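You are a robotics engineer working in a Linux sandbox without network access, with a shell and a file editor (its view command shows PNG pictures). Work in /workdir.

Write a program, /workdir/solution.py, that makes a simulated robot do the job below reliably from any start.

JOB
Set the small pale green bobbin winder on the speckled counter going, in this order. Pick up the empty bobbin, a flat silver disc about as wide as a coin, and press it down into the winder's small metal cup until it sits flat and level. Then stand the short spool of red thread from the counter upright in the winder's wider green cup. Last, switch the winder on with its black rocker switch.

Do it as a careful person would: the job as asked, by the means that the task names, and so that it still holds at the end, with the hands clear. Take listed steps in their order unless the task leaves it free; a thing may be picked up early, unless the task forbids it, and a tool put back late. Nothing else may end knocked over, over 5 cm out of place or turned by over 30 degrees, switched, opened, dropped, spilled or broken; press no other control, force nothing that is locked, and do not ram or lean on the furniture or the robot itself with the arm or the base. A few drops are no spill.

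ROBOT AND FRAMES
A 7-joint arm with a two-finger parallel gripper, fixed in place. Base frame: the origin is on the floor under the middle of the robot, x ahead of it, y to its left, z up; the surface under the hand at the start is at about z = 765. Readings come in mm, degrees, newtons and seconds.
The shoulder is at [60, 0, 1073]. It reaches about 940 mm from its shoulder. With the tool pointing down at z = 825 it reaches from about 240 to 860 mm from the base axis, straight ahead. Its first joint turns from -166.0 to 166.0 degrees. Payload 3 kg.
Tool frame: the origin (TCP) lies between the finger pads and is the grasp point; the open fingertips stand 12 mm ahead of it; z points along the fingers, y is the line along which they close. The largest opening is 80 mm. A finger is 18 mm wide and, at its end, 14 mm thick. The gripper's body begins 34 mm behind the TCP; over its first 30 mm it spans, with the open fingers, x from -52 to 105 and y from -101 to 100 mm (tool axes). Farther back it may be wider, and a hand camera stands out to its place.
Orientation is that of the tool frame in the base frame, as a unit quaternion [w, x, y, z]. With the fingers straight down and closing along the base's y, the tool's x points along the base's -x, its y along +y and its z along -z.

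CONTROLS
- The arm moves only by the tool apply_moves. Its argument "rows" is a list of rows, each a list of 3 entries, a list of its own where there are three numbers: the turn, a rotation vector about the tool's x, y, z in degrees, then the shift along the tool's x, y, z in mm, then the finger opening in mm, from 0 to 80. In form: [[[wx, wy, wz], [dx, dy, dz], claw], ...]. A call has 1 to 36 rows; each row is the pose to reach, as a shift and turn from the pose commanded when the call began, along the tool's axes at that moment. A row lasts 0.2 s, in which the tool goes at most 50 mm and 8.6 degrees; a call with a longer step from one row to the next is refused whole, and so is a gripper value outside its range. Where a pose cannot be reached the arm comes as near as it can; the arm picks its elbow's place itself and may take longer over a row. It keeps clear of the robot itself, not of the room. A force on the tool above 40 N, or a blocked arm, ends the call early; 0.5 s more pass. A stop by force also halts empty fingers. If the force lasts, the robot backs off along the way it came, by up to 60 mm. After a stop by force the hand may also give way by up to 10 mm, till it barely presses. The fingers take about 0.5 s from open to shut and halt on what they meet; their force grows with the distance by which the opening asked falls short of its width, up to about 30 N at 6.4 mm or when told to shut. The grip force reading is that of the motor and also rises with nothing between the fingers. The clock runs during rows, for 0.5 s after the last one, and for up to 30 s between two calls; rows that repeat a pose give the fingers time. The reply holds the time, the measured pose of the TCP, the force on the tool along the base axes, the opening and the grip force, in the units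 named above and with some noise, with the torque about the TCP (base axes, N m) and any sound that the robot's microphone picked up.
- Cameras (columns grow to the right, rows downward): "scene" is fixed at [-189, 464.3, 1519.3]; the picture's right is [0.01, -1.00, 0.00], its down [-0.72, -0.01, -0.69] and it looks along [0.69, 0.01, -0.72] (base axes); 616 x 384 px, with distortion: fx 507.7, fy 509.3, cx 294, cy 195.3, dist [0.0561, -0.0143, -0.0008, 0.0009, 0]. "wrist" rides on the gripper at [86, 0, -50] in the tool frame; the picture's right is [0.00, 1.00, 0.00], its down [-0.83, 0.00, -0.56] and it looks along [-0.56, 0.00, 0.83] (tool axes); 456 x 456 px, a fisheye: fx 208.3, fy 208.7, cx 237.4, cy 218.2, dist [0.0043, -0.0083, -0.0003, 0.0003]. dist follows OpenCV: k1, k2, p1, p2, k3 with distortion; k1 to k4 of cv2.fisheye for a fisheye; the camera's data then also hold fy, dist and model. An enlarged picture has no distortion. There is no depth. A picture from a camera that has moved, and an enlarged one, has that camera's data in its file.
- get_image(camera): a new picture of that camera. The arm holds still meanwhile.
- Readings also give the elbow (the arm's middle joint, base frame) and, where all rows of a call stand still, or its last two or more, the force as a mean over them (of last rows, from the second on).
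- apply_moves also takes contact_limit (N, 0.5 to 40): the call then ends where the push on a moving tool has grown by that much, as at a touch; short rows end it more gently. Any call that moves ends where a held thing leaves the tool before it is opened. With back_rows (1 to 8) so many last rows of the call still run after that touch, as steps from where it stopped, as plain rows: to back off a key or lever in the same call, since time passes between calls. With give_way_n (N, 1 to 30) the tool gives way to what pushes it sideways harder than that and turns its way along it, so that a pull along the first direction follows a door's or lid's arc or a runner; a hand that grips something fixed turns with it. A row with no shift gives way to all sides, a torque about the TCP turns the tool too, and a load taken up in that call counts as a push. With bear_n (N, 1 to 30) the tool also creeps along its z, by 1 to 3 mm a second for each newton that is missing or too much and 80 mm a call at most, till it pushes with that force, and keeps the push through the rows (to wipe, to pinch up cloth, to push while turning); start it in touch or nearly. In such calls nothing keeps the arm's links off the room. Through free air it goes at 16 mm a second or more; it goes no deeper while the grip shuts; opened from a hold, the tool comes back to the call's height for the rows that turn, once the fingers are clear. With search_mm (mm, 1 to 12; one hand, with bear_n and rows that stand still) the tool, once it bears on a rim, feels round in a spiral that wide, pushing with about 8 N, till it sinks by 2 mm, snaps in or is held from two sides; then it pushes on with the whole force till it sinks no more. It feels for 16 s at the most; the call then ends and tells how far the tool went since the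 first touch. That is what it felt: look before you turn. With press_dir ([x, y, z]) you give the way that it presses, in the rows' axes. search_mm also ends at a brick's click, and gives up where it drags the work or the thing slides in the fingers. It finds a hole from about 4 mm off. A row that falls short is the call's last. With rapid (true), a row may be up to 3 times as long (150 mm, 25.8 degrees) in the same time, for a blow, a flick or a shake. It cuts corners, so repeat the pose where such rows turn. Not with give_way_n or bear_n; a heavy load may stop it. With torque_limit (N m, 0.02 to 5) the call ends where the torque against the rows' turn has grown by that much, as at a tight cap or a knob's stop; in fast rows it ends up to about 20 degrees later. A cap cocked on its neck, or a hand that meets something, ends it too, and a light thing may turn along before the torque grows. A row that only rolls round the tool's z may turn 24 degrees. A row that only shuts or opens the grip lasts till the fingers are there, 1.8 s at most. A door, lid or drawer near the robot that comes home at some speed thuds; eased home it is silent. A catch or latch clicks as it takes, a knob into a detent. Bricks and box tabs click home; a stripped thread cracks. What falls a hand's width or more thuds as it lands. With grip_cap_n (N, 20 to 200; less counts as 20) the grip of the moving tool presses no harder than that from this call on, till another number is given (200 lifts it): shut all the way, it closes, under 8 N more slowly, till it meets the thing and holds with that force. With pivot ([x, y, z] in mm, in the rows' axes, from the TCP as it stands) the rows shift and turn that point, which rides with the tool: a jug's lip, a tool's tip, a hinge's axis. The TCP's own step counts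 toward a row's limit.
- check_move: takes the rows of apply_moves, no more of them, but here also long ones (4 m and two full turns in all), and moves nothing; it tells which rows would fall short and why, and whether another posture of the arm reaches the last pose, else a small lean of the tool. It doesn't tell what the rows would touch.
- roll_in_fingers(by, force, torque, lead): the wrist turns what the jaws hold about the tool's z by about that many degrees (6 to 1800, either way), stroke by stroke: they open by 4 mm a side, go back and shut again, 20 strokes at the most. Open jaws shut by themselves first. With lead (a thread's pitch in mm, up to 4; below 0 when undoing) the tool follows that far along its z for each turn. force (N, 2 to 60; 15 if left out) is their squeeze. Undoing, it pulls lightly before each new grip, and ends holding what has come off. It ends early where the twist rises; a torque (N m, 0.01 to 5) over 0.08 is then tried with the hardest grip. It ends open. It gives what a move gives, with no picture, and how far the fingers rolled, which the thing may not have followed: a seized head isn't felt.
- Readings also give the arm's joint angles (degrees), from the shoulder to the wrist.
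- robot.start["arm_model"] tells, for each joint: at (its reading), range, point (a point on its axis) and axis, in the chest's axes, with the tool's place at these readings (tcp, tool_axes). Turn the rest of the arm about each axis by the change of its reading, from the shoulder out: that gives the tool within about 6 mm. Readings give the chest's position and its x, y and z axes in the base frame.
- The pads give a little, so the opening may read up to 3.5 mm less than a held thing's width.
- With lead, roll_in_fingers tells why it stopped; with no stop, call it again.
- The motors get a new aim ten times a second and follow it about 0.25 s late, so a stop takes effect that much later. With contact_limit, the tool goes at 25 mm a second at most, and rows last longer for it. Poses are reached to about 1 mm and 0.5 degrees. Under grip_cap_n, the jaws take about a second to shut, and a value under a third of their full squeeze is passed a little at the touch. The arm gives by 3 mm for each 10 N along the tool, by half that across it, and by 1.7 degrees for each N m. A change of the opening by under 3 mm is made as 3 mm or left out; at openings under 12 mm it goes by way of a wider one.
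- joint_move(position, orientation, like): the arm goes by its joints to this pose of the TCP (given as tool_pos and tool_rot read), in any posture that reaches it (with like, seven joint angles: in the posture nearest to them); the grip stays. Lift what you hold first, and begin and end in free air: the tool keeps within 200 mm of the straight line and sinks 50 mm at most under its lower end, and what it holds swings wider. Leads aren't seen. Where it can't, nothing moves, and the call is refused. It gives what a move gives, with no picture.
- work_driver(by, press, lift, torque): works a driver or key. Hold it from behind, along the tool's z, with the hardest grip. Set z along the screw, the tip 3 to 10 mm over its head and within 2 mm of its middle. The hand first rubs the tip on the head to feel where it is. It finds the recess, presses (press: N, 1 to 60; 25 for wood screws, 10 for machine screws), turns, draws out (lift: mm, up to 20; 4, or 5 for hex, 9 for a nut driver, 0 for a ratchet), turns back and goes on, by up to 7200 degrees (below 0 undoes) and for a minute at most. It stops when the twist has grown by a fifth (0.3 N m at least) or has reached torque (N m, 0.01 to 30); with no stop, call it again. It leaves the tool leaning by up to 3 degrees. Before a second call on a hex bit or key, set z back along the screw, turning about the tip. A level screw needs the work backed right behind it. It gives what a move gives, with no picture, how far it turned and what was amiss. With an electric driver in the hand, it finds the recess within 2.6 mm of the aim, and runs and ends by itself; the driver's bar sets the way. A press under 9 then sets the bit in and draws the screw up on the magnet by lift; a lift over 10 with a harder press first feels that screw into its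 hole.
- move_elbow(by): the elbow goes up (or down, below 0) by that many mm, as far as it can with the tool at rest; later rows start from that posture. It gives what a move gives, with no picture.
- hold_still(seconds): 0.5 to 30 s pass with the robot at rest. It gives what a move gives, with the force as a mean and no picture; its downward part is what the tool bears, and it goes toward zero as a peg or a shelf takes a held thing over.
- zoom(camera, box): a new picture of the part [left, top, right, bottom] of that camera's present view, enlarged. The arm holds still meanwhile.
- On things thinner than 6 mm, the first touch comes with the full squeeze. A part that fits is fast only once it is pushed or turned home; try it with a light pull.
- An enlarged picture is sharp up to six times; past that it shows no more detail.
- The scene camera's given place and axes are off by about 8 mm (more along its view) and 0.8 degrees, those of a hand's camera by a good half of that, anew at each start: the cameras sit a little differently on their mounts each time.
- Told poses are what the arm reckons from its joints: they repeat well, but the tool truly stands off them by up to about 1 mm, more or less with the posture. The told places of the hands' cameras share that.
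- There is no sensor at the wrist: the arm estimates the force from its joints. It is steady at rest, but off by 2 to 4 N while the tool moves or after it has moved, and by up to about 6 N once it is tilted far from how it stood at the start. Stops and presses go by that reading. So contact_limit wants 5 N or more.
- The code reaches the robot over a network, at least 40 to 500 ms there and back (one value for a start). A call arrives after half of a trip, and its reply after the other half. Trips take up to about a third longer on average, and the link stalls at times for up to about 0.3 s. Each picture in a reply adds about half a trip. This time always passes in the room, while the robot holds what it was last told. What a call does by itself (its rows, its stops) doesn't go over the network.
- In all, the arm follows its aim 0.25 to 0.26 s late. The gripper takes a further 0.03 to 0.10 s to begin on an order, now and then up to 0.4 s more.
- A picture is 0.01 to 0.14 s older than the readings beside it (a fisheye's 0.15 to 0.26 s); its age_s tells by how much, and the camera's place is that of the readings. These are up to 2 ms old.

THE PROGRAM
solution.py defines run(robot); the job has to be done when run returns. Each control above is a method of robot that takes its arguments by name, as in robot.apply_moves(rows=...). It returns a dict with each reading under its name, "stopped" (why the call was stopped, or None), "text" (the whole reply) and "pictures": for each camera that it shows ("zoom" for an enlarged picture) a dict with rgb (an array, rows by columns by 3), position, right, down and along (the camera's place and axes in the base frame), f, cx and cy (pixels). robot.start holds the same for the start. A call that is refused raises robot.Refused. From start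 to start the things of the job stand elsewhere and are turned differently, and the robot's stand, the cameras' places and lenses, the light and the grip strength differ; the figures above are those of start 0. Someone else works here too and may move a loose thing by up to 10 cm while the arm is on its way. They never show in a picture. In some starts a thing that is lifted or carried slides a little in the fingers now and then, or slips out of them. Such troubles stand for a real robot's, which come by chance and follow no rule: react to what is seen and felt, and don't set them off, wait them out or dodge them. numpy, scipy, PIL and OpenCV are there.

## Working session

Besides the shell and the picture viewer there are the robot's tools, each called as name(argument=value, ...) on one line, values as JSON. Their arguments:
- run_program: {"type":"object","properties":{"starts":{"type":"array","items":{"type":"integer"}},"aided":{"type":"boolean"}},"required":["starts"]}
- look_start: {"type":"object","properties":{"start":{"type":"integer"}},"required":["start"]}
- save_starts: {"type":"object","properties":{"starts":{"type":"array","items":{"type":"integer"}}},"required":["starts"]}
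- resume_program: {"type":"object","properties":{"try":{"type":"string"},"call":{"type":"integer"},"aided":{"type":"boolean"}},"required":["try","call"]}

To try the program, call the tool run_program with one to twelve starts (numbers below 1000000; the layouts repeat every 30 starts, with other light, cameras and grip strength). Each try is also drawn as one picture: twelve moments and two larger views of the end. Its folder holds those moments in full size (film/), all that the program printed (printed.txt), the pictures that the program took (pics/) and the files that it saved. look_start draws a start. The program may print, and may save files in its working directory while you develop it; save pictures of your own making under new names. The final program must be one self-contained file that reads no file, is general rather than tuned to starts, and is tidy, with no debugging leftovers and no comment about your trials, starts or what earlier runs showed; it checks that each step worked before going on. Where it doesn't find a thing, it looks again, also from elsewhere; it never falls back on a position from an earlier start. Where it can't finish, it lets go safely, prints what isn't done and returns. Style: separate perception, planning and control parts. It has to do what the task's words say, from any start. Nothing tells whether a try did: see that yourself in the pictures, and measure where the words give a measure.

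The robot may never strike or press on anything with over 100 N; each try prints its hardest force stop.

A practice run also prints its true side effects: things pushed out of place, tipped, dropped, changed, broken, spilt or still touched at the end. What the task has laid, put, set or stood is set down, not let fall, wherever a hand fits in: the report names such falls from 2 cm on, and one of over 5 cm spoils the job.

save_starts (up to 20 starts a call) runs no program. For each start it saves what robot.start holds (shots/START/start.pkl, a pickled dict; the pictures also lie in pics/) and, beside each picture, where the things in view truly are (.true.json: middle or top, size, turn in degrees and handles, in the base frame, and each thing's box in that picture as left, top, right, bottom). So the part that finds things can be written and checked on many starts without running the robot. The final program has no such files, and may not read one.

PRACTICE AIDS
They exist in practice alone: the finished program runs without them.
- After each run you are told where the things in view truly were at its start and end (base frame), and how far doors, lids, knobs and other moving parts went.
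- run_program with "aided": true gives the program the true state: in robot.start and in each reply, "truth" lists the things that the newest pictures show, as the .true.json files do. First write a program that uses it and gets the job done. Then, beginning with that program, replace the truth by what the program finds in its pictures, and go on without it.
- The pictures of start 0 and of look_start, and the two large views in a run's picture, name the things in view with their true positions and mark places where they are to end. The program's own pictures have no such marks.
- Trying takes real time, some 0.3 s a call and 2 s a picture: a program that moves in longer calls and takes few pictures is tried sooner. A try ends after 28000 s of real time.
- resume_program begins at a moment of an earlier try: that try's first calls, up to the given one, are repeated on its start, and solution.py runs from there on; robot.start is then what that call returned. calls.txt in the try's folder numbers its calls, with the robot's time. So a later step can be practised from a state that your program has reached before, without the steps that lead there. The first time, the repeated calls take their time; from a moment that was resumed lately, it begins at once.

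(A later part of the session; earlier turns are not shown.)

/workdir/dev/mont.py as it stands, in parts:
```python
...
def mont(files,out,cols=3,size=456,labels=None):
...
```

```bash
cd /workdir && ls . src dev runs && cat src/p0_head.py src/p1_geometry.py src/p3_planning.py
```

```text
.:
dev
m0.png
m1.png
m2.png
m3.png
m4.png
pics
runs
shots
solution.py
src
start0
tab.py
tab2.py
v.png

dev:
aided.py
base.py
calib_test.py
exp_posture.py
geo1.py
geo2.py
geo3.py
kin.py
mont.py
rec.py

runs:
003_start0
004_start7
005_start7
006_start21
007_start0
007_start1
007_start2
007_start3
007_start4
007_start5
007_start6
007_start8

src:
p0_head.py
p1_geometry.py
p3_planning.py
p3b_planner.py
p4_control.py
"""Load the bobbin winder and switch it on: bobbin into the metal cup, red spool into the green cup, rocker to "I".

Parts: geometry, perception (pictures -> places), planning (places -> hand poses and routes),
control (poses -> robot calls) and the job itself.  Lengths are in mm, angles in degrees.
"""
import heapq
import itertools
from dataclasses import dataclass, replace

import cv2
import numpy as np
from scipy.optimize import least_squares, minimize
from scipy.spatial.transform import Rotation

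UP = np.array([0.0, 0.0, 1.0])
COUNTER_Z = 765.0
FINGERTIP = 12.0


# ======================================================================================================
# Geometry
# ======================================================================================================

def unit(v):
    return v / np.linalg.norm(v, axis=-1, keepdims=True)


def wrap(angle):
    return (angle + 180.0) % 360.0 - 180.0


def heading(v):
    return float(np.degrees(np.arctan2(v[1], v[0])))


def level(yaw):
    """The horizontal unit vector with that heading."""
    return np.array([np.cos(np.radians(yaw)), np.sin(np.radians(yaw)), 0.0])


def turn(rotvec):
    return cv2.Rodrigues(np.radians(np.asarray(rotvec, float)))[0]


def at_height(p, z):
    return np.array([p[0], p[1], z], float)


def apart(p, q):
    """Horizontal distance."""
    return float(np.hypot(p[0] - q[0], p[1] - q[1]))


class Frame:
    """An upright frame whose origin lies on the counter."""

    def __init__(self, origin, yaw=0.0):
        self.origin, self.yaw, self.axes = at_height(origin, COUNTER_Z), yaw, turn(UP * yaw)

    def to_base(self, local):
        return self.origin + np.asarray(local, float) @ self.axes.T

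    def to_local(self, points):
        return (points - self.origin) @ self.axes


@dataclass(frozen=True, eq=False)
class Pose:
    """A hand pose with the fingers closing horizontally.

    yaw is the heading of the tool's x (the camera's side), not wrapped, so that it follows the last joint.
    pitch leans the fingers from straight down; above zero it lifts the camera's side.
    """
    p: np.ndarray
    yaw: float
    pitch: float = 0.0

    @property
    def axes(self):
        x = level(self.yaw)
        return np.column_stack([x, np.cross(-UP, x), -UP]) @ turn([0.0, self.pitch, 0.0])

    def shifted(self, by):
        return replace(self, p=self.p + by)

    def towards(self, other, part):
        return Pose(self.p + part * (other.p - self.p), self.yaw + part * (other.yaw - self.yaw),
                    self.pitch + part * (other.pitch - self.pitch))

    def steps_to(self, other, shift, angle):
        """Poses from here (left out) to the other pose, at most that shift and angle apart."""
        swing = np.hypot(other.yaw - self.yaw, other.pitch - self.pitch)
        count = max(1, int(np.ceil(max(np.linalg.norm(other.p - self.p) / shift, swing / angle))))
        return [self.towards(other, k / count) for k in range(1, count + 1)]


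def steps_through(poses, shift, angle):
    return [step for a, b in zip(poses, poses[1:]) for step in a.steps_to(b, shift, angle)]


# ======================================================================================================
# Planning
# ======================================================================================================

class Solid:
    """An upright box in a frame, widened all round by a radius."""

    def __init__(self, frame, xs, ys, zs, radius=0.0):
        self.frame, self.radius = frame, radius
        self.low, self.high = np.array([xs, ys, zs], float).T

    def distance(self, points):
        local = self.frame.to_local(points)
        out = np.maximum(self.low - local, local - self.high)
        side = (np.hypot(np.maximum(out[..., 0], 0), np.maximum(out[..., 1], 0))
                + np.minimum(np.maximum(out[..., 0], out[..., 1]), 0) - self.radius)
        return (np.hypot(np.maximum(side, 0), np.maximum(out[..., 2], 0))
                + np.minimum(np.maximum(side, out[..., 2]), 0))


def box_balls(xs, ys, zs, spacing=11.0):
    """Points (balls of no radius) all over the surface of a box."""
    ticks = [np.linspace(a, b, int(np.ceil(abs(b - a) / spacing)) + 1) for a, b in (xs, ys, zs)]
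    grid = np.array(list(itertools.product(*ticks)))
    outer = np.any([np.isin(grid[:, k], (t[0], t[-1])) for k, t in enumerate(ticks)], axis=0)
    return np.column_stack([grid[outer], np.zeros(outer.sum())])


HAND_BALLS = np.vstack([
    box_balls((-22, 22), (-101, 101), (-34, -60)), box_balls((-32, 32), (-102, 102), (-62, -104), 14),
    box_balls((-53, -32), (-22, 22), (-48, -96)), box_balls((74, 107), (-15, 15), (-42, -80)),
    [[x, 0, z, 9] for x, z in ((35, -100), (50, -92), (65, -82))],
    [[0, y, -128, 28] for y in (-45, -70)], [[0, y, -115, 12] for y in (55, 75, 92)],
    [[0, 0, z, 48] for z in (-130, -160, -190, -220, -245)]])


def finger_balls(opening):
    half = opening / 2
    return np.vstack([box_balls(xs, (side * half, side * (half + thick)), zs, 9)
                      for side in (-1, 1) for xs, thick, zs in (((-9, 9), 14, (-6, 12)), ((-11, 11), 26, (-34, -14)))])


def gap(balls, poses, solids, lifts=(0.0,)):
    """The least distance from balls that ride on the tool to the solids, for each pose (rows) and lift (columns)."""
    points = np.array([pose.p + balls[:, :3] @ pose.axes.T for pose in poses])[:, None]
    points = points + np.outer(lifts, UP)[None, :, None]
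    return np.min([(solid.distance(points) - balls[:, 3]).min(axis=2) for solid in solids], axis=0)


class ArmModel:
    """Predicts the arm's posture along a route, assuming that the joints move as little as they can."""
    FOREARM = np.array([  # across the wrist, along the forearm, radius
        (0, 0, 56), (45, 0, 54), (80, 0, 54), (90, -50, 42), (85, -95, 42), (70, -140, 44), (35, -185, 54),
        (0, -225, 58), (0, -290, 58)], float)
    LEAST_ELBOW_BEND = 48.0

    def __init__(self, start):
        model, chest = start["arm_model"], np.array(start["chest position"])
        self.at, self.limits = np.array(model["at"]), np.array(model["range"])
        self.points, self.joint_axes = np.array(model["point"]) + chest, unit(np.array(model["axis"]))
        self.tcp, self.tool_axes = np.array(model["tcp"]) + chest, np.array(model["tool_axes"]).T
        self.shoulder = self.points[1]
        self.limits[3, 0] = self.LEAST_ELBOW_BEND

    def forward(self, joints):
        rotation, shift, points, axes = np.eye(3), np.zeros(3), [], []
        for point, axis, angle in zip(self.points, self.joint_axes, joints - self.at):
            points.append(rotation @ point + shift)
            axes.append(rotation @ axis)
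            step = turn(axis * angle)
            shift, rotation = shift + rotation @ (point - step @ point), rotation @ step
        return rotation @ self.tcp + shift, rotation @ self.tool_axes, np.array(points), np.array(axes)

    def follow(self, joints, poses):
        """Returns the last joints, the forearm's balls all along, and the least room to a joint's limit."""
        balls, room = [], np.inf
        for pose in poses:
            target = pose.axes
            for _ in range(2):
                tcp, tool, points, axes = self.forward(joints)
                jacobian = np.vstack([np.cross(axes, tcp - points).T / 1000, axes.T])
                error = np.r_[(pose.p - tcp) / 1000, cv2.Rodrigues(target @ tool.T)[0].ravel()]
                step = jacobian.T @ np.linalg.solve(jacobian @ jacobian.T + 1e-4 * np.eye(6), error)
                joints = joints + np.degrees(step)
            centres = points[5] + self.FOREARM[:, :2] @ axes[[5, 4]]
            balls.append(np.column_stack([centres, self.FOREARM[:, 2]]))
            slack = np.minimum(joints - self.limits[:, 0], self.limits[:, 1] - joints).min()
            room = min(room, slack if np.linalg.norm(error[:3]) < 0.01 else -90.0)
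        return joints, np.array(balls), room
```

```bash
cd /workdir && cat src/p3b_planner.py src/p4_control.py dev/aided.py dev/rec.py
```

```text
class Planner:
    """Chooses hand poses and routes that keep the hand, its load and the forearm off the things around."""
    WIDE_GAP, SAFE_GAP, LEAST_GAP = 25.0, 12.0, 4.0
    JOINT_ROOM = 2.0
    LIFTS = np.arange(0.0, 170.0, 8.0)

    def __init__(self, model, world):
        self.model, self.world = model, world

    def yaws_at(self, p, step=15.0):
        """Hand headings that the last joint allows at a place; the first has the camera facing the robot."""
        facing = 180.0 + heading(p - self.model.shoulder)
        return facing + np.arange(-105.0, 211.0, step), facing

    def check(self, joints, poses, balls, solids):
        """The least gap along the poses (very low where a joint runs out) and the joints at their end."""
        joints, forearm, room = self.model.follow(joints, poses)
        if room < self.JOINT_ROOM:
            return room - 1000.0, joints
        arm_gap = min((solid.distance(forearm[..., :3]) - forearm[..., 3]).min() for solid in self.world.solids())
        return min(arm_gap, gap(balls, poses, solids).min()), joints

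    def detours(self, start, goal):
        yield []
        for spot in ((30, -230), (40, -130), (-40, -300)):
            hub = at_height(self.world.bench.to_base((*spot, 0)), max(start.p[2], goal.p[2]))
            yield [replace(start.towards(goal, 0.5), p=hub)]
            yield [replace(start, p=hub), replace(goal, p=hub)]

    def route(self, joints, start, goal, opening, load=None):
        """Poses from start to goal, lifted over what is in the way; a load is carried no higher than it must be.

        Returns them with the joints at the end, or None.
        """
        balls, solids = np.vstack([HAND_BALLS, finger_balls(opening)]), self.world.solids()
        margin = self.WIDE_GAP
        if load is not None:
            balls, solids, margin = np.vstack([balls, load.balls()]), self.world.solids(load.name), self.SAFE_GAP
        enough = min(self.SAFE_GAP, gap(balls, [start, goal], solids).min() - 1.0)
        best = (min(self.LEAST_GAP, enough), None)
        for vias in self.detours(start, goal):
            line = [start] + steps_through([start, *vias, goal], 16.0, 7.0)
            if load is not None:
                line = [replace(pose, p=at_height(pose.p, min(start.p[2], goal.p[2]))) for pose in line]
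            gaps = np.minimum(gap(balls, line, solids, self.LIFTS), margin)
            heights = np.array([pose.p[2] for pose in line]) + self.LIFTS[gaps.argmax(axis=1)]
            heights[[0, -1]] = np.maximum(heights[[0, -1]], [start.p[2], goal.p[2]])
            index = np.arange(len(line))
            heights = (heights - 12.0 * np.maximum(abs(index[:, None] - index) - 1, 0)).max(axis=1)
            path = [start, *(replace(pose, p=at_height(pose.p, z)) for pose, z in zip(line, heights)), goal]
            least, end = self.check(joints, steps_through(path, 25.0, 10.0), balls, solids)
            if least > best[0]:
                best = (least, (path, end))
            if least >= enough:
                break
        return best[1]

    def ranked(self, joints, start, options, opening, rise, touches=(), load=None):
        """Yields the usable ones of (cost, working pose) options, best first, with their cost and joints.

        Each pose is entered straight from above, over the given rise; the fingers may come near what they touch.
        """
        solids = self.world.solids(load.name if load else None)
        finger_solids = self.world.solids(*touches, load.name if load else None)
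        body_solids = self.world.solids(*(name for name in touches if name in ("bobbin", "spool")),
                                        load.name if load else None)
        poses, lifts = [pose for _, pose in options], np.linspace(0.0, rise, 5)
        gaps = np.minimum(gap(HAND_BALLS, poses, body_solids, lifts),
                          gap(finger_balls(opening), poses, finger_solids, lifts) + 4.0).min(axis=1)

        def penalty(clear):
            return max(0.0, self.WIDE_GAP - clear) + 3 * max(0.0, self.SAFE_GAP - clear)

        queue = [(cost + penalty(clear), k, None) for k, ((cost, _), clear) in enumerate(zip(options, gaps))
                 if clear >= self.LEAST_GAP]
        heapq.heapify(queue)
        while queue:
            cost, k, end = heapq.heappop(queue)
            if end is not None:
                yield cost, poses[k], end
                continue
            above = poses[k].shifted(UP * rise)
            near, _, _ = self.model.follow(joints, start.steps_to(above, 60.0, 20.0))
            end, forearm, room = self.model.follow(near, [above] + above.steps_to(poses[k], 25.0, 10.0))
            clear = min(gaps[k], *((solid.distance(forearm[..., :3]) - forearm[..., 3]).min() for solid in solids))
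            if room >= self.JOINT_ROOM and clear >= self.LEAST_GAP:
                heapq.heappush(queue, (options[k][0] + penalty(clear) + max(0.0, 10.0 - room), k, end))


# ======================================================================================================
# Control
# ======================================================================================================

class Arm:
    """Turns hand poses into calls, and keeps track of the pose that the robot was last told."""
    ROW_TIME, ROW_TURN, MOST_ROWS = 0.2, 8.0, 34

    def __init__(self, robot):
        self.robot, self.reading, self.heard = robot, robot.start, ""
        self.opening = round(robot.start["gripper_width"])
        self.pose = Pose(np.zeros(3), robot.start["joint angles"][0] - robot.start["joint angles"][6] + 180.0)
        self.adopt_reading()

    @property
    def position(self):
        return np.array(self.reading["tool_pos"])

    @property
    def joints(self):
        return np.array(self.reading["joint angles"])

    @property
    def width(self):
        return self.reading["gripper_width"]

    @property
    def push(self):
        return self.reading["force"][2]

    def adopt_reading(self):
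        w, x, y, z = self.reading["tool_rot"]
        self.aim, self.aim_axes = self.position, Rotation.from_quat([x, y, z, w]).as_matrix()
        yaw = self.pose.yaw + wrap(heading(self.aim_axes[:, 1]) + 90.0 - self.pose.yaw)
        pitch = float(np.degrees(np.arctan2(self.aim_axes[:, 2] @ level(yaw), -self.aim_axes[2, 2])))
        self.pose = Pose(self.aim, yaw, pitch)

    def send(self, poses, **guards):
        """One call with a row for each pose. Tells whether it ran to its end."""
        rows = [[np.degrees(Rotation.from_matrix(self.aim_axes.T @ pose.axes).as_rotvec()).tolist(),
                 ((pose.p - self.aim) @ self.aim_axes).tolist(), float(self.opening)] for pose in poses]
        travel = np.linalg.norm(poses[-1].p - self.aim)
        self.reading = self.robot.apply_moves(rows=rows, **guards)
        self.heard = " ".join(line for line in self.reading["text"].splitlines() if line.startswith("heard"))
        if self.reading["stopped"]:
            self.pose = min(poses, key=lambda pose: np.linalg.norm(pose.p - self.position))
            self.adopt_reading()
            return False
        self.pose, self.aim, self.aim_axes = poses[-1], poses[-1].p, poses[-1].axes
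        return True

    def follow(self, path, speed=220.0, **guards):
        """Moves through the poses; rows are spread evenly over the path's short pieces."""
        fine = steps_through([self.pose, *path], 1.0, 0.4)
        rows, last = [], self.pose
        for pose, after in zip(fine, fine[1:]):
            if (np.linalg.norm(after.p - last.p) > speed * self.ROW_TIME
                    or np.hypot(after.yaw - last.yaw, after.pitch - last.pitch) > self.ROW_TURN):
                rows.append(pose)
                last = pose
        rows.append(fine[-1])
        while rows:
            count = next((k for k, pose in enumerate(rows) if k >= self.MOST_ROWS or abs(pose.yaw - self.pose.yaw) > 150),
                         len(rows))
            chunk, rows = rows[:count], rows[count:]
            if not self.send(chunk if rows else chunk + chunk[-1:], **guards):
                return False
        return True

    def shift(self, by, speed=120.0, **guards):
        return self.follow([self.pose.shifted(by)], speed, **guards)

    def grip(self, opening):
        self.opening = opening
        return self.send([self.pose] * 3)

import sys
class View:
    def __init__(s,pic,mount=np.zeros(6)):
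        A=np.column_stack([pic['right'],pic['down'],pic['along']]); s.C=pic['position']; s.R=A
        s.f=np.array([pic['f'],pic.get('fy',pic['f'])]); s.c=np.array([pic['cx'],pic['cy']]); s.model=pic.get('model')
    def project(s,P):
        q=(P-s.C)@s.R
        if s.model=='fisheye':
            r=np.hypot(q[...,0],q[...,1])+1e-9; xy=q[...,:2]*(np.arctan2(r,q[...,2])/r)[...,None]
        else: xy=q[...,:2]/q[...,2:]
        return xy*s.f+s.c
class World:
    def __init__(s,F):
        s.bench=F; s.things={}
        s.fixed={'counter':[Solid(F,(-900,900),(-420,270),(-40,0))],'wall':[Solid(F,(-900,900),(190,300),(0,900)),Solid(F,(-900,900),(90,300),(360,900))],
         'machine':[Solid(F,(-570,-165),(-215,40),(0,74)),Solid(F,(-570,-172),(-165,-35),(0,285)),Solid(F,(-172,-145),(-138,-62),(182,258)),Solid(F,(-262,-208),(-188,-165),(123,177)),Solid(F,(-280,-280),(-90,-90),(0,328),25)],
         'laminator':[Solid(F,(190,510),(-130,-10),(0,97)),Solid(F,(225,475),(-330,190),(0,34))],
         'winder':[Solid(F,(-57,57),(-37,37),(0,43),8),Solid(F,(-35,-35),(10,10),(0,58),19),Solid(F,(38,38),(5,5),(0,50),14),Solid(F,(-7,7),(-37,-13),(0,54)),Solid(F,(0,0),(30,30),(0,58),3)]}
    def solids(s,*without):
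        return [x for k,v in {**s.fixed,**s.things}.items() if k not in without for x in v]
    def put(s,name,c,r,h): s.things[name]=[Solid(Frame(c),(0,0),(0,0),(c[2]-765-h/2,c[2]-765+h/2),r)]
class Load:
    def __init__(s,name,centre,axis,r,h): s.name=name; s.centre=centre; s.axis=axis; s.r=r; s.h=h
    def balls(s):
        a=unit(np.cross(s.axis,[0,1,0])); b=np.cross(s.axis,a); t=np.radians(np.arange(0,360,30))
        return np.array([[*(s.centre+s.axis*z+s.r*(np.cos(k)*a+np.sin(k)*b)),0] for z in(-s.h/2,0,s.h/2) for k in t])
def run(robot):
    tr=robot.start['truth']; seat=tr[1]; F=Frame(np.array(seat['top'])-turn(UP*seat['yaw'])@[38,5,0],seat['yaw'])
    world=World(F); arm=Arm(robot); plan=Planner(ArmModel(robot.start),world); W=F.to_base
    T={'bobbin':tr[0],'spool':tr[2]}; DIM={'bobbin':(10.3,11.7),'spool':(14,42)}
    world.put('teal',W((70,-250,21)),14,42)
    def upd(r):
        t=r['truth']; 
        for n,x in(('bobbin',t[0]),('spool',t[2])):
            if np.linalg.norm(np.array(x['centre'])-T[n]['centre'])>5 and n!=held[0]: print('  !!',n,'moved',F.to_local(np.array(T[n]['centre'])).round(),F.to_local(np.array(x['centre'])).round(),x['tilt'],'at',robot.tag,'tcp',F.to_local(arm.position).round())
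            T[n]=x; world.put(n,np.array(x['centre']),*DIM[n])
        for x in t[3:]:
            if x['name']=='thread spool' and x['centre'][2]<800 and np.linalg.norm(F.to_local(np.array(x['centre']))-[70,-250,21])>4: print('  !! teal moved',F.to_local(np.array(x['centre'])))
        if np.linalg.norm(np.array(t[1]['top'])-seat['top'])>2: print('  !! winder moved',t[1])
    held=[None]; upd(robot.start); base={'scene':robot.start['pictures']['scene']}
    def pic(tag):
        robot.tag=tag; r=robot.get_image(camera='wrist'); upd(r); return r
    w0=robot.start['pictures']['wrist']; R0=arm.aim_axes.copy(); p0=arm.position
    def zoom(tag,P,rad,cam='wrist'):
        robot.tag=tag
        if cam=='wrist':
            M=arm.pose.axes@R0.T; p=dict(w0,position=arm.position+M@(w0['position']-p0),right=M@w0['right'],down=M@w0['down'],along=M@w0['along'])
        else: p=base['scene']
        v=View(p); u=v.project(P); h=v.f[0]*rad/np.linalg.norm(P-v.C); H,Wd=p['rgb'].shape[:2]; hx=h*Wd/H
        box=[max(0,int(u[0]-hx)),max(0,int(u[1]-h)),min(Wd,int(u[0]+hx)),min(H,int(u[1]+h))]
        if box[2]-box[0]<20 or box[3]-box[1]<20: return
        r=robot.zoom(camera=cam,box=box); upd(r); return r
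    def rel(n):
        c=(np.array(T[n]['centre'])-arm.position); y=arm.pose.yaw
        print('  in hand',n,robot.tag,'along %.1f side %.1f up %.1f'%(c@level(y),c@level(y+90),c[2]),'tilt',T[n]['tilt'],'w',arm.width); return c
    def go(goal,load=None,speed=220):
        r=plan.route(arm.joints,arm.pose,goal,arm.opening or arm.width,load)
        if r is None: print('NO ROUTE',F.to_local(goal.p),goal.yaw-F.yaw); return False
        ok=arm.follow(r[0][1:],speed)
        print('go',F.to_local(goal.p).round(),round(goal.yaw-F.yaw),goal.pitch,'err',(arm.position-goal.p).round(1),'dq',(arm.joints-r[1]).round(),arm.reading['stopped'] or '', 'top %.0f'%(max(p.p[2] for p in r[0])-765),arm.joints)
        return ok
    def choose(p,pitches,opening,rise,touch,load=None,prefer=None,tcp=lambda yaw,pitch:0):
        ys,fac=plan.yaws_at(p)
        opts=[(pc+abs(y-(arm.pose.yaw if prefer is None else fac+prefer))*0.06,Pose(p+tcp(y,pt),y,pt)) for y in ys for pc,pt in pitches]
        return next(plan.ranked(arm.joints,arm.pose,opts,opening,rise,touch,load),(0,None,0))[1]
    zoom('scene_winder',W((0,0,40)),95,'scene')
    for x in(-130,150):
        for y in(-330,-150): zoom('scene_tile',W((x,y,0)),135,'scene')
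    y0=180+wrap(F.yaw-90-180)
    go(Pose(W((20,-270,290)),y0,10)); pic('survey')
    for x in(-160,20,200):
        for y in(-325,-135): zoom('tile',W((x,y,0)),115)
    go(Pose(W((40,-150,200)),y0-60,0)); pic('cal')
    go(Pose(W((20,-200,170)),y0+80,10)); pic('cal')
    go(Pose(W((10,-70,150)),y0+170,20)); pic('cal'); zoom('winder',W((0,0,48)),75)
    for n,cup,floor,rim,opening,hz in(('bobbin',(38,5),46,50,42,19.6),('spool',(-35,10),43,58,50,32)):
        r,h=DIM[n]; done=False
        for attempt in range(6):
            held[0]=None; c=np.array(T[n]['centre'])
            if T[n]['tilt']>20 and T[n]['tilt']<160 or c[2]<760: print('LYING',T[n],F.to_local(c)); pic('lying'); break
            if arm.opening!=opening: arm.grip(opening)
            g=choose(c+UP*(hz-h/2),[(0,20),(20,30),(20,10)],opening,60,(n,'counter'),prefer=120,tcp=lambda y,p:level(y)*1.5)
            if g is None: print('NO GRASP'); break
            if not go(g.shifted(UP*60)): break
            pic(n+'_hover_full')
            if np.linalg.norm(np.array(T[n]['centre'])-c)>2: continue
            zoom(n+'_hover',c,45)
            if not arm.follow([g],60,contact_limit=8): print('STOP',arm.reading['stopped']); arm.shift(UP*60); continue
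            arm.grip(0); held[0]=n; zoom(n+'_grasp',c,h/2+18); d=rel(n)
            load=Load(n,(c-g.p)@g.axes,UP@g.axes,r,h)
            if not arm.shift(UP*16,60): print('LOST at lift',arm.reading['stopped'])
            else:
                zoom(n+'_lift',arm.position+d,h/2+18); d=rel(n)
                pl=choose(W((*cup,floor+hz)),[(0,g.pitch)],2*r,20,('winder',),load,prefer=190,tcp=lambda y,p:level(y)*1.5)
                if pl is None: print('NO PLACE'); break
                if go(pl.shifted(UP*(rim-floor+14)),load,100):
                    zoom(n+'_over',arm.position-UP*(hz-h/2+6),h/2+24); d=rel(n)
                    off=d.copy(); off[2]=0
                    tgt=replace(pl,p=W((*cup,floor+h/2))-d)
                    ok=arm.follow([replace(tgt,p=at_height(tgt.p,arm.pose.p[2])),tgt.shifted(UP*(rim-floor+3))],50)
                    if ok:
                        arm.follow([tgt.shifted(-UP*5)],10,contact_limit=6); print('touch dz %.1f'%(arm.position[2]-tgt.p[2]),arm.reading['force'],arm.reading['stopped'])
                        zoom(n+'_in',arm.position+d,h/2+22); rel(n)
                        arm.grip(2*r+14); held[0]=None; arm.shift(UP*55); zoom(n+'_set',W((*cup,floor+h/2)),h/2+24); print('SET',n,F.to_local(np.array(T[n]['centre'])).round(),T[n]['tilt']); done=True; break
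            print('LOST',n,'at',F.to_local(arm.position).round(),arm.reading['text'].split('\n')[:2],arm.heard); arm.grip(opening); arm.shift(UP*70); pic('lost'); print('   now',F.to_local(np.array(T[n]['centre'])).round(),T[n]['tilt'])
        if not done: return
    arm.shift(UP*20); arm.grip(0)
    k=choose(W((0,-33,52+14.4)),[(0,20)],0,30,('winder',),prefer=175,tcp=lambda y,p:level(y)*4.3)
    go(k.shifted(UP*25)); zoom('switch_off',W((0,-25,50)),25); arm.follow([k.shifted(UP*4)])
    arm.follow([k.shifted(-UP*8)],8,contact_limit=10); print('press',F.to_local(arm.position).round(1),arm.reading['force'],arm.heard,arm.reading['stopped'])
    arm.follow([k.shifted(UP*25)]); r=zoom('switch_on',W((0,-25,50)),25); print([t['now'] for t in r['truth'] if t['name']=='bobbin winder power switch'])
    arm.shift(UP*50); zoom('end',W((0,0,50)),75)

# ---- development recorder
import pickle as _pk
class _Rec:
    def __init__(s,robot): s._r=robot; s.start=robot.start; s.Refused=robot.Refused; s.log=[('start',{},robot.start,'')]; s.tag=''; s.truth={}; s.quiet=False
    def __getattr__(s,n):
        f=getattr(s._r,n)
        def call(**k):
            r=f(**k); s.log.append((n,k,r,s.tag)); return r
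        return call
_run=run
def run(robot):
    rec=_Rec(robot)
    try: _run(rec)
    finally: _pk.dump(rec.log,open('log.pkl','wb'))
```

```bash
cd /workdir && cat dev/calib_test.py dev/base.py dev/mont.py; cat shots/0/pics/*scene.true.json | head -c 3500
```

```text
import pickle,sys,numpy as np,cv2,time
sys.path.insert(0,'dev')
from base import *
from scipy.optimize import least_squares
class View:
    def __init__(s,pic,mount=np.zeros(6),dk=np.zeros(3)):
        s.pic=pic; s.rgb=pic['rgb']
        A=np.column_stack([pic['right'],pic['down'],pic['along']]); U,_,Vt=np.linalg.svd(A); A=U@Vt
        s.C=pic['position']+A@mount[:3]; s.R=A@Rot.from_rotvec(np.radians(mount[3:6])).as_matrix()
        s.f=np.array([pic['f'],pic.get('fy',pic['f'])])*(1+dk[0]/100); s.c=np.array([pic['cx'],pic['cy']])+dk[1:]
        s.model=pic.get('model'); s.k=pic.get('dist')
    def project(s,P):
        q=(P-s.C)@s.R
        if s.model=='fisheye':
            r=np.hypot(q[...,0],q[...,1])+1e-9; t=np.arctan2(r,q[...,2]); k=s.k; t2=t*t
            g=t*(1+t2*(k[0]+t2*(k[1]+t2*(k[2]+t2*k[3]))))/r
            xy=q[...,:2]*g[...,None]
        else: xy=q[...,:2]/q[...,2:]
        return xy*s.f+s.c
    def rays(s,uv):
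        xy=(uv-s.c)/s.f
        if s.model=='fisheye':
            d=np.hypot(xy[...,0],xy[...,1])+1e-9; t=d.copy(); k=s.k
            for _ in range(6):
                t2=t*t; t=d/(1+t2*(k[0]+t2*(k[1]+t2*(k[2]+t2*k[3]))))
            q=np.concatenate([xy*(np.sin(t)/d)[...,None],np.cos(t)[...,None]],-1)
        else: q=np.concatenate([xy,np.ones(xy.shape[:-1]+(1,))],-1)
        return q@s.R.T
    def on_plane(s,uv,z):
        d=s.rays(uv); return s.C+d*((z-s.C[2])/d[...,2])[...,None]
    def ortho(s,o,RW,xs,ys,z):
        X,Y=np.meshgrid(xs,ys); P=o+np.stack([X,Y,np.full_like(X,z)],-1)@RW.T
        uv=s.project(P).astype(np.float32)
        return cv2.remap(s.rgb,uv[...,0],uv[...,1],cv2.INTER_CUBIC),uv,P
def matches(views,o,RW,search):
    xs=np.arange(-160,180,1.); ys=np.arange(-410,200,1.); O=[]
    for v in views:
        im,uv,P=v.ortho(o,RW,xs,ys,0.)
        g=np.log(im.astype(np.float32).mean(2)+5); g=cv2.GaussianBlur(g,(0,0),1.2)-cv2.GaussianBlur(g,(0,0),5)
        d=P-v.C; dist=np.linalg.norm(d,axis=2)
        ok=(np.hypot(*(uv-v.c).transpose(2,0,1))<205)&(uv[...,1]<265)&(-d[...,2]/dist>0.6)
        X,Y=np.meshgrid(xs,ys); ok&=~((abs(X)<80)&(abs(Y)<70))
        O.append((g,cv2.erode(ok.astype(np.uint8),np.ones((35,35),np.uint8),borderValue=0)))
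    M=[]; h=16
    for i in range(len(views)):
        for j in range(i+1,len(views)):
            for r in range(h+search,len(ys)-h-search-1,22):
                for c in range(h+search,len(xs)-h-search-1,22):
                    if not(O[i][1][r,c] and O[j][1][r,c]): continue
                    s=cv2.matchTemplate(O[j][0][r-h-search:r+h+search+1,c-h-search:c+h+search+1],O[i][0][r-h:r+h+1,c-h:c+h+1],cv2.TM_CCOEFF_NORMED)
                    _,m,_,(a,b)=cv2.minMaxLoc(s)
                    if m<0.8 or min(a,b)==0 or max(a,b)==2*search: continue
                    w=s[b-1:b+2,a-1:a+2]; gx=(w[1,2]-w[1,0])/2; gy=(w[2,1]-w[0,1])/2
                    H=np.array([[w[1,2]+w[1,0]-2*w[1,1],(w[2,2]+w[0,0]-w[0,2]-w[2,0])/4],[0,w[2,1]+w[0,1]-2*w[1,1]]]); H[1,0]=H[0,1]
                    e=-np.linalg.solve(H,[gx,gy])
                    if abs(e).max()>1: continue
                    p=o+RW@[xs[c],ys[r],0]; q=p+RW@[a-search+e[0],b-search+e[1],0]
                    M.append((i,j,*views[i].project(p),*views[j].project(q)))
    return np.array(M)
def solve(pics,M,mode,x0=None):
    def res(x):
        V=[View(p,x[:6],x[7:10] if mode>=2 else np.zeros(3)) for p in pics]; z=765+(x[6] if mode>=1 else 0)
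        A=np.zeros((len(M),3));B=A.copy()
        for k,v in enumerate(V):
            m=M[:,0]==k; A[m]=v.on_plane(M[m,2:4],z); m=M[:,1]==k; B[m]=v.on_plane(M[m,4:6],z)
        return np.concatenate([(A-B)[:,:2].ravel(),x*0.01])
    r=least_squares(res,np.zeros(10),loss='soft_l1',f_scale=0.3)
    return r.x,r.fun[:-10].reshape(-1,2)
if __name__=='__main__':
    log=dict(pickle.load(open('runs/004_start7/log.pkl','rb'))); o,RW,yaw=wframe(log['start']['truth'])
    pics=[log[f'v{k}']['pictures']['wrist'] for k in range(12)]
    t=time.time();M=matches([View(p) for p in pics],o,RW,12); print(len(M),time.time()-t)
    x,r=solve(pics,M,0); print(x.round(2),np.median(abs(r)))
    M=matches([View(p,x) for p in pics],o,RW,3); print(len(M))
    for mode in range(3):
        x,r=solve(pics,M,mode); print(mode,x.round(2),np.median(abs(r)))
        if mode==0:
          for i in range(12):
            print(i,' '.join('%5.1f,%4.1f'%tuple(np.median(r[(M[:,0]==i)&(M[:,1]==j)],0)) if ((M[:,0]==i)&(M[:,1]==j)).sum()>3 else '    .     ' for j in range(12)))
    for sub in([0,1,2],[0,2,5],[2,3,5,6],[7,8,9,10,11],[0,1,9,7,11],[1,7,11],[0,1,7]):
        m=np.isin(M[:,0],sub)&np.isin(M[:,1],sub); x,r=solve(pics,M[m],0); print(sub,m.sum(),x[:6].round(2),np.median(abs(r)))
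import numpy as np, cv2, pickle, time
from scipy.spatial.transform import Rotation as Rot
def quatR(q): return Rot.from_quat([q[1],q[2],q[3],q[0]]).as_matrix()
def down(yaw):
    """tool pointing down, tool x at heading yaw (deg)"""
    a=np.radians(yaw); x=np.array([np.cos(a),np.sin(a),0]); z=np.array([0,0,-1.]); return np.column_stack([x,np.cross(z,x),z])
class Arm:
    def __init__(s,robot): s.r=robot; s.last=robot.start; s.grip=80
    @property
    def p(s): return np.array(s.last['tool_pos'])
    @property
    def R(s): return quatR(s.last['tool_rot'])
    def go(s,p,R=None,grip=None,step=40,hold=1,**kw):
        R=s.R if R is None else R
        if grip is not None: s.grip=grip
        d=s.R.T@(np.array(p)-s.p); w=np.degrees(Rot.from_matrix(s.R.T@R).as_rotvec())
        n=max(1,int(np.ceil(max(np.linalg.norm(d)/step,np.linalg.norm(w)/7))))
        rows=[[(w*(i+1)/n).tolist(),(d*(i+1)/n).tolist(),s.grip] for i in range(n)]
        rows+= [rows[-1]]*hold
        s.last=s.r.apply_moves(rows=rows,**kw)
        print('go',np.round(p,1),'->',s.last['tool_pos'],s.last['stopped'],s.last['force'],s.last['gripper_width'],s.last['finger_force'],s.last['joint angles'],list(s.last['pictures']))
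        return s.last
def proj(pic,P):
    P=np.atleast_2d(P)-pic['position']; c=np.stack([P@pic['right'],P@pic['down'],P@pic['along']],1)
    m=pic.get('model'); fy=pic.get('fy',pic['f'])
    if m=='fisheye':
        r=np.hypot(c[:,0],c[:,1]); th=np.arctan2(r,c[:,2]); k=pic['dist']
        td=th*(1+k[0]*th**2+k[1]*th**4+k[2]*th**6+k[3]*th**8); x=c[:,0]/r*td; y=c[:,1]/r*td
    else:
        x=c[:,0]/c[:,2]; y=c[:,1]/c[:,2]
        if m=='radial':
            k=pic['dist']; r2=x*x+y*y; g=1+k[0]*r2+k[1]*r2**2+k[4]*r2**3
            x,y=x*g+2*k[2]*x*y+k[3]*(r2+2*x*x), y*g+k[2]*(r2+2*y*y)+2*k[3]*x*y
    return np.stack([pic['cx']+pic['f']*x,pic['cy']+fy*y],1)
def wframe(things):
    seat=[t for t in things if t['name']=='bobbin winder bobbin seat'][0]
    a=np.radians(seat['yaw']); R=np.array([[np.cos(a),-np.sin(a),0],[np.sin(a),np.cos(a),0],[0,0,1]])
    o=np.array(seat['top'])-R@np.array([38,5,0]); o[2]=765
    return o,R,seat['yaw']
import sys,cv2,numpy as np
def mont(files,out,cols=3,size=456,labels=None):
    ims=[]
    for k,f in enumerate(files):
        im=cv2.imread(f) if isinstance(f,str) else f.copy()
        s=size/max(im.shape[:2]); im=cv2.resize(im,None,fx=s,fy=s,interpolation=cv2.INTER_AREA if s<1 else cv2.INTER_CUBIC)
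        c=np.zeros((size,size,3),np.uint8); c[:im.shape[0],:im.shape[1]]=im[:size,:size]
        lab=labels[k] if labels else (f.split('/')[-1][:-4] if isinstance(f,str) else str(k))
        cv2.putText(c,lab,(3,14),0,0.45,(0,255,255),1); ims.append(c)
    while len(ims)%cols: ims.append(np.zeros_like(ims[0]))
    cv2.imwrite(out,np.vstack([np.hstack(ims[i:i+cols]) for i in range(0,len(ims),cols)]))
if __name__=='__main__':
    mont(sys.argv[4:],sys.argv[1],int(sys.argv[2]),int(sys.argv[3]))
{"time_s": 0.0, "things": [{"name": "empty bobbin", "centre": [356.0, 610.0, 771.0], "size": [21.0, 21.0, 12.0], "yaw": -159.0, "tilt": 0, "foot_top_z": [765.0, 776.0], "box": [219, 264, 231, 278]}, {"name": "bobbin winder bobbin seat", "top": [448.0, 634.0, 811.0], "size": [24.0, 24.0], "yaw": -45.0}, {"name": "thread spool", "centre": [195.0, 621.0, 786.0], "size": [28.0, 28.0, 42.0], "yaw": -74.0, "tilt": 0, "foot_top_z": [765.0, 807.0], "box": [194, 336, 216, 367]}, {"name": "bobbin winder spool holder", "top": [400.0, 689.0, 808.0], "size": [31.0, 31.0], "yaw": -45.0}, {"name": "bobbin winder power switch", "centre": [400.0, 640.0, 813.0], "handles": [[393.0, 633.0, 818.0]], "moves": "turns", "axis": [0.71, -0.71, 0.0], "pivot": [400.0, 640.0, 811.0], "now": -7.0, "shut_open": [-7.0, 7.0], "box": [201, 231, 216, 244]}, {"name": "card in a laminating pouch", "centre": [495.0, 240.0, 795.0], "size": [125.0, 170.0, 1.0], "yaw": -45.0, "tilt": 0, "foot_top_z": [795.0, 796.0], "box": [368, 168, 480, 248]}, {"name": "laminator reverse button", "centre": [527.0, 463.0, 858.0], "handles": [[527.0, 463.0, 861.0]], "moves": "slides", "axis": [0.0, 0.0, -1.0], "now": -0.0, "shut_open": [0.0, 3.0], "box": [302, 166, 311, 175]}, {"name": "laminator", "centre": [615.0, 361.0, 810.0], "size":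 [320.0, 520.0, 90.0], "yaw": -45.0, "tilt": 0, "foot_top_z": [765.0, 855.0], "box": [237, 92, 495, 266]}, {"name": "thread spool", "centre": [290.0, 431.0, 786.0], "size": [28.0, 28.0, 42.0], "yaw": 45.0, "tilt": 0, "foot_top_z": [765.0, 807.0], "box": [318, 285, 335, 313]}]}
```

```bash
cd /workdir && cat > dev/show.py <<'E'
import sys,pickle,cv2,numpy as np
sys.path.insert(0,'dev')
from mont import mont
def pics(run,tags=None):
    log=pickle.load(open(f'runs/{run}/log.pkl','rb')); out=[]
    for i,(n,k,r,t) in enumerate(log):
        for c,p in r.get('pictures',{}).items():
            if tags is None or any(str(t).startswith(x) for x in tags): out.append((f'{i} {t} {c}',p['rgb'][...,::-1].copy()))
    return out
if __name__=='__main__':
    out=pics(sys.argv[1],sys.argv[4:] or None)
    mont([o[1] for o in out],'m0.png',int(sys.argv[2]),int(sys.argv[3]),[o[0] for o in out]); print(len(out))
E
python dev/show.py 007_start1 6 330
```

```text
35
```

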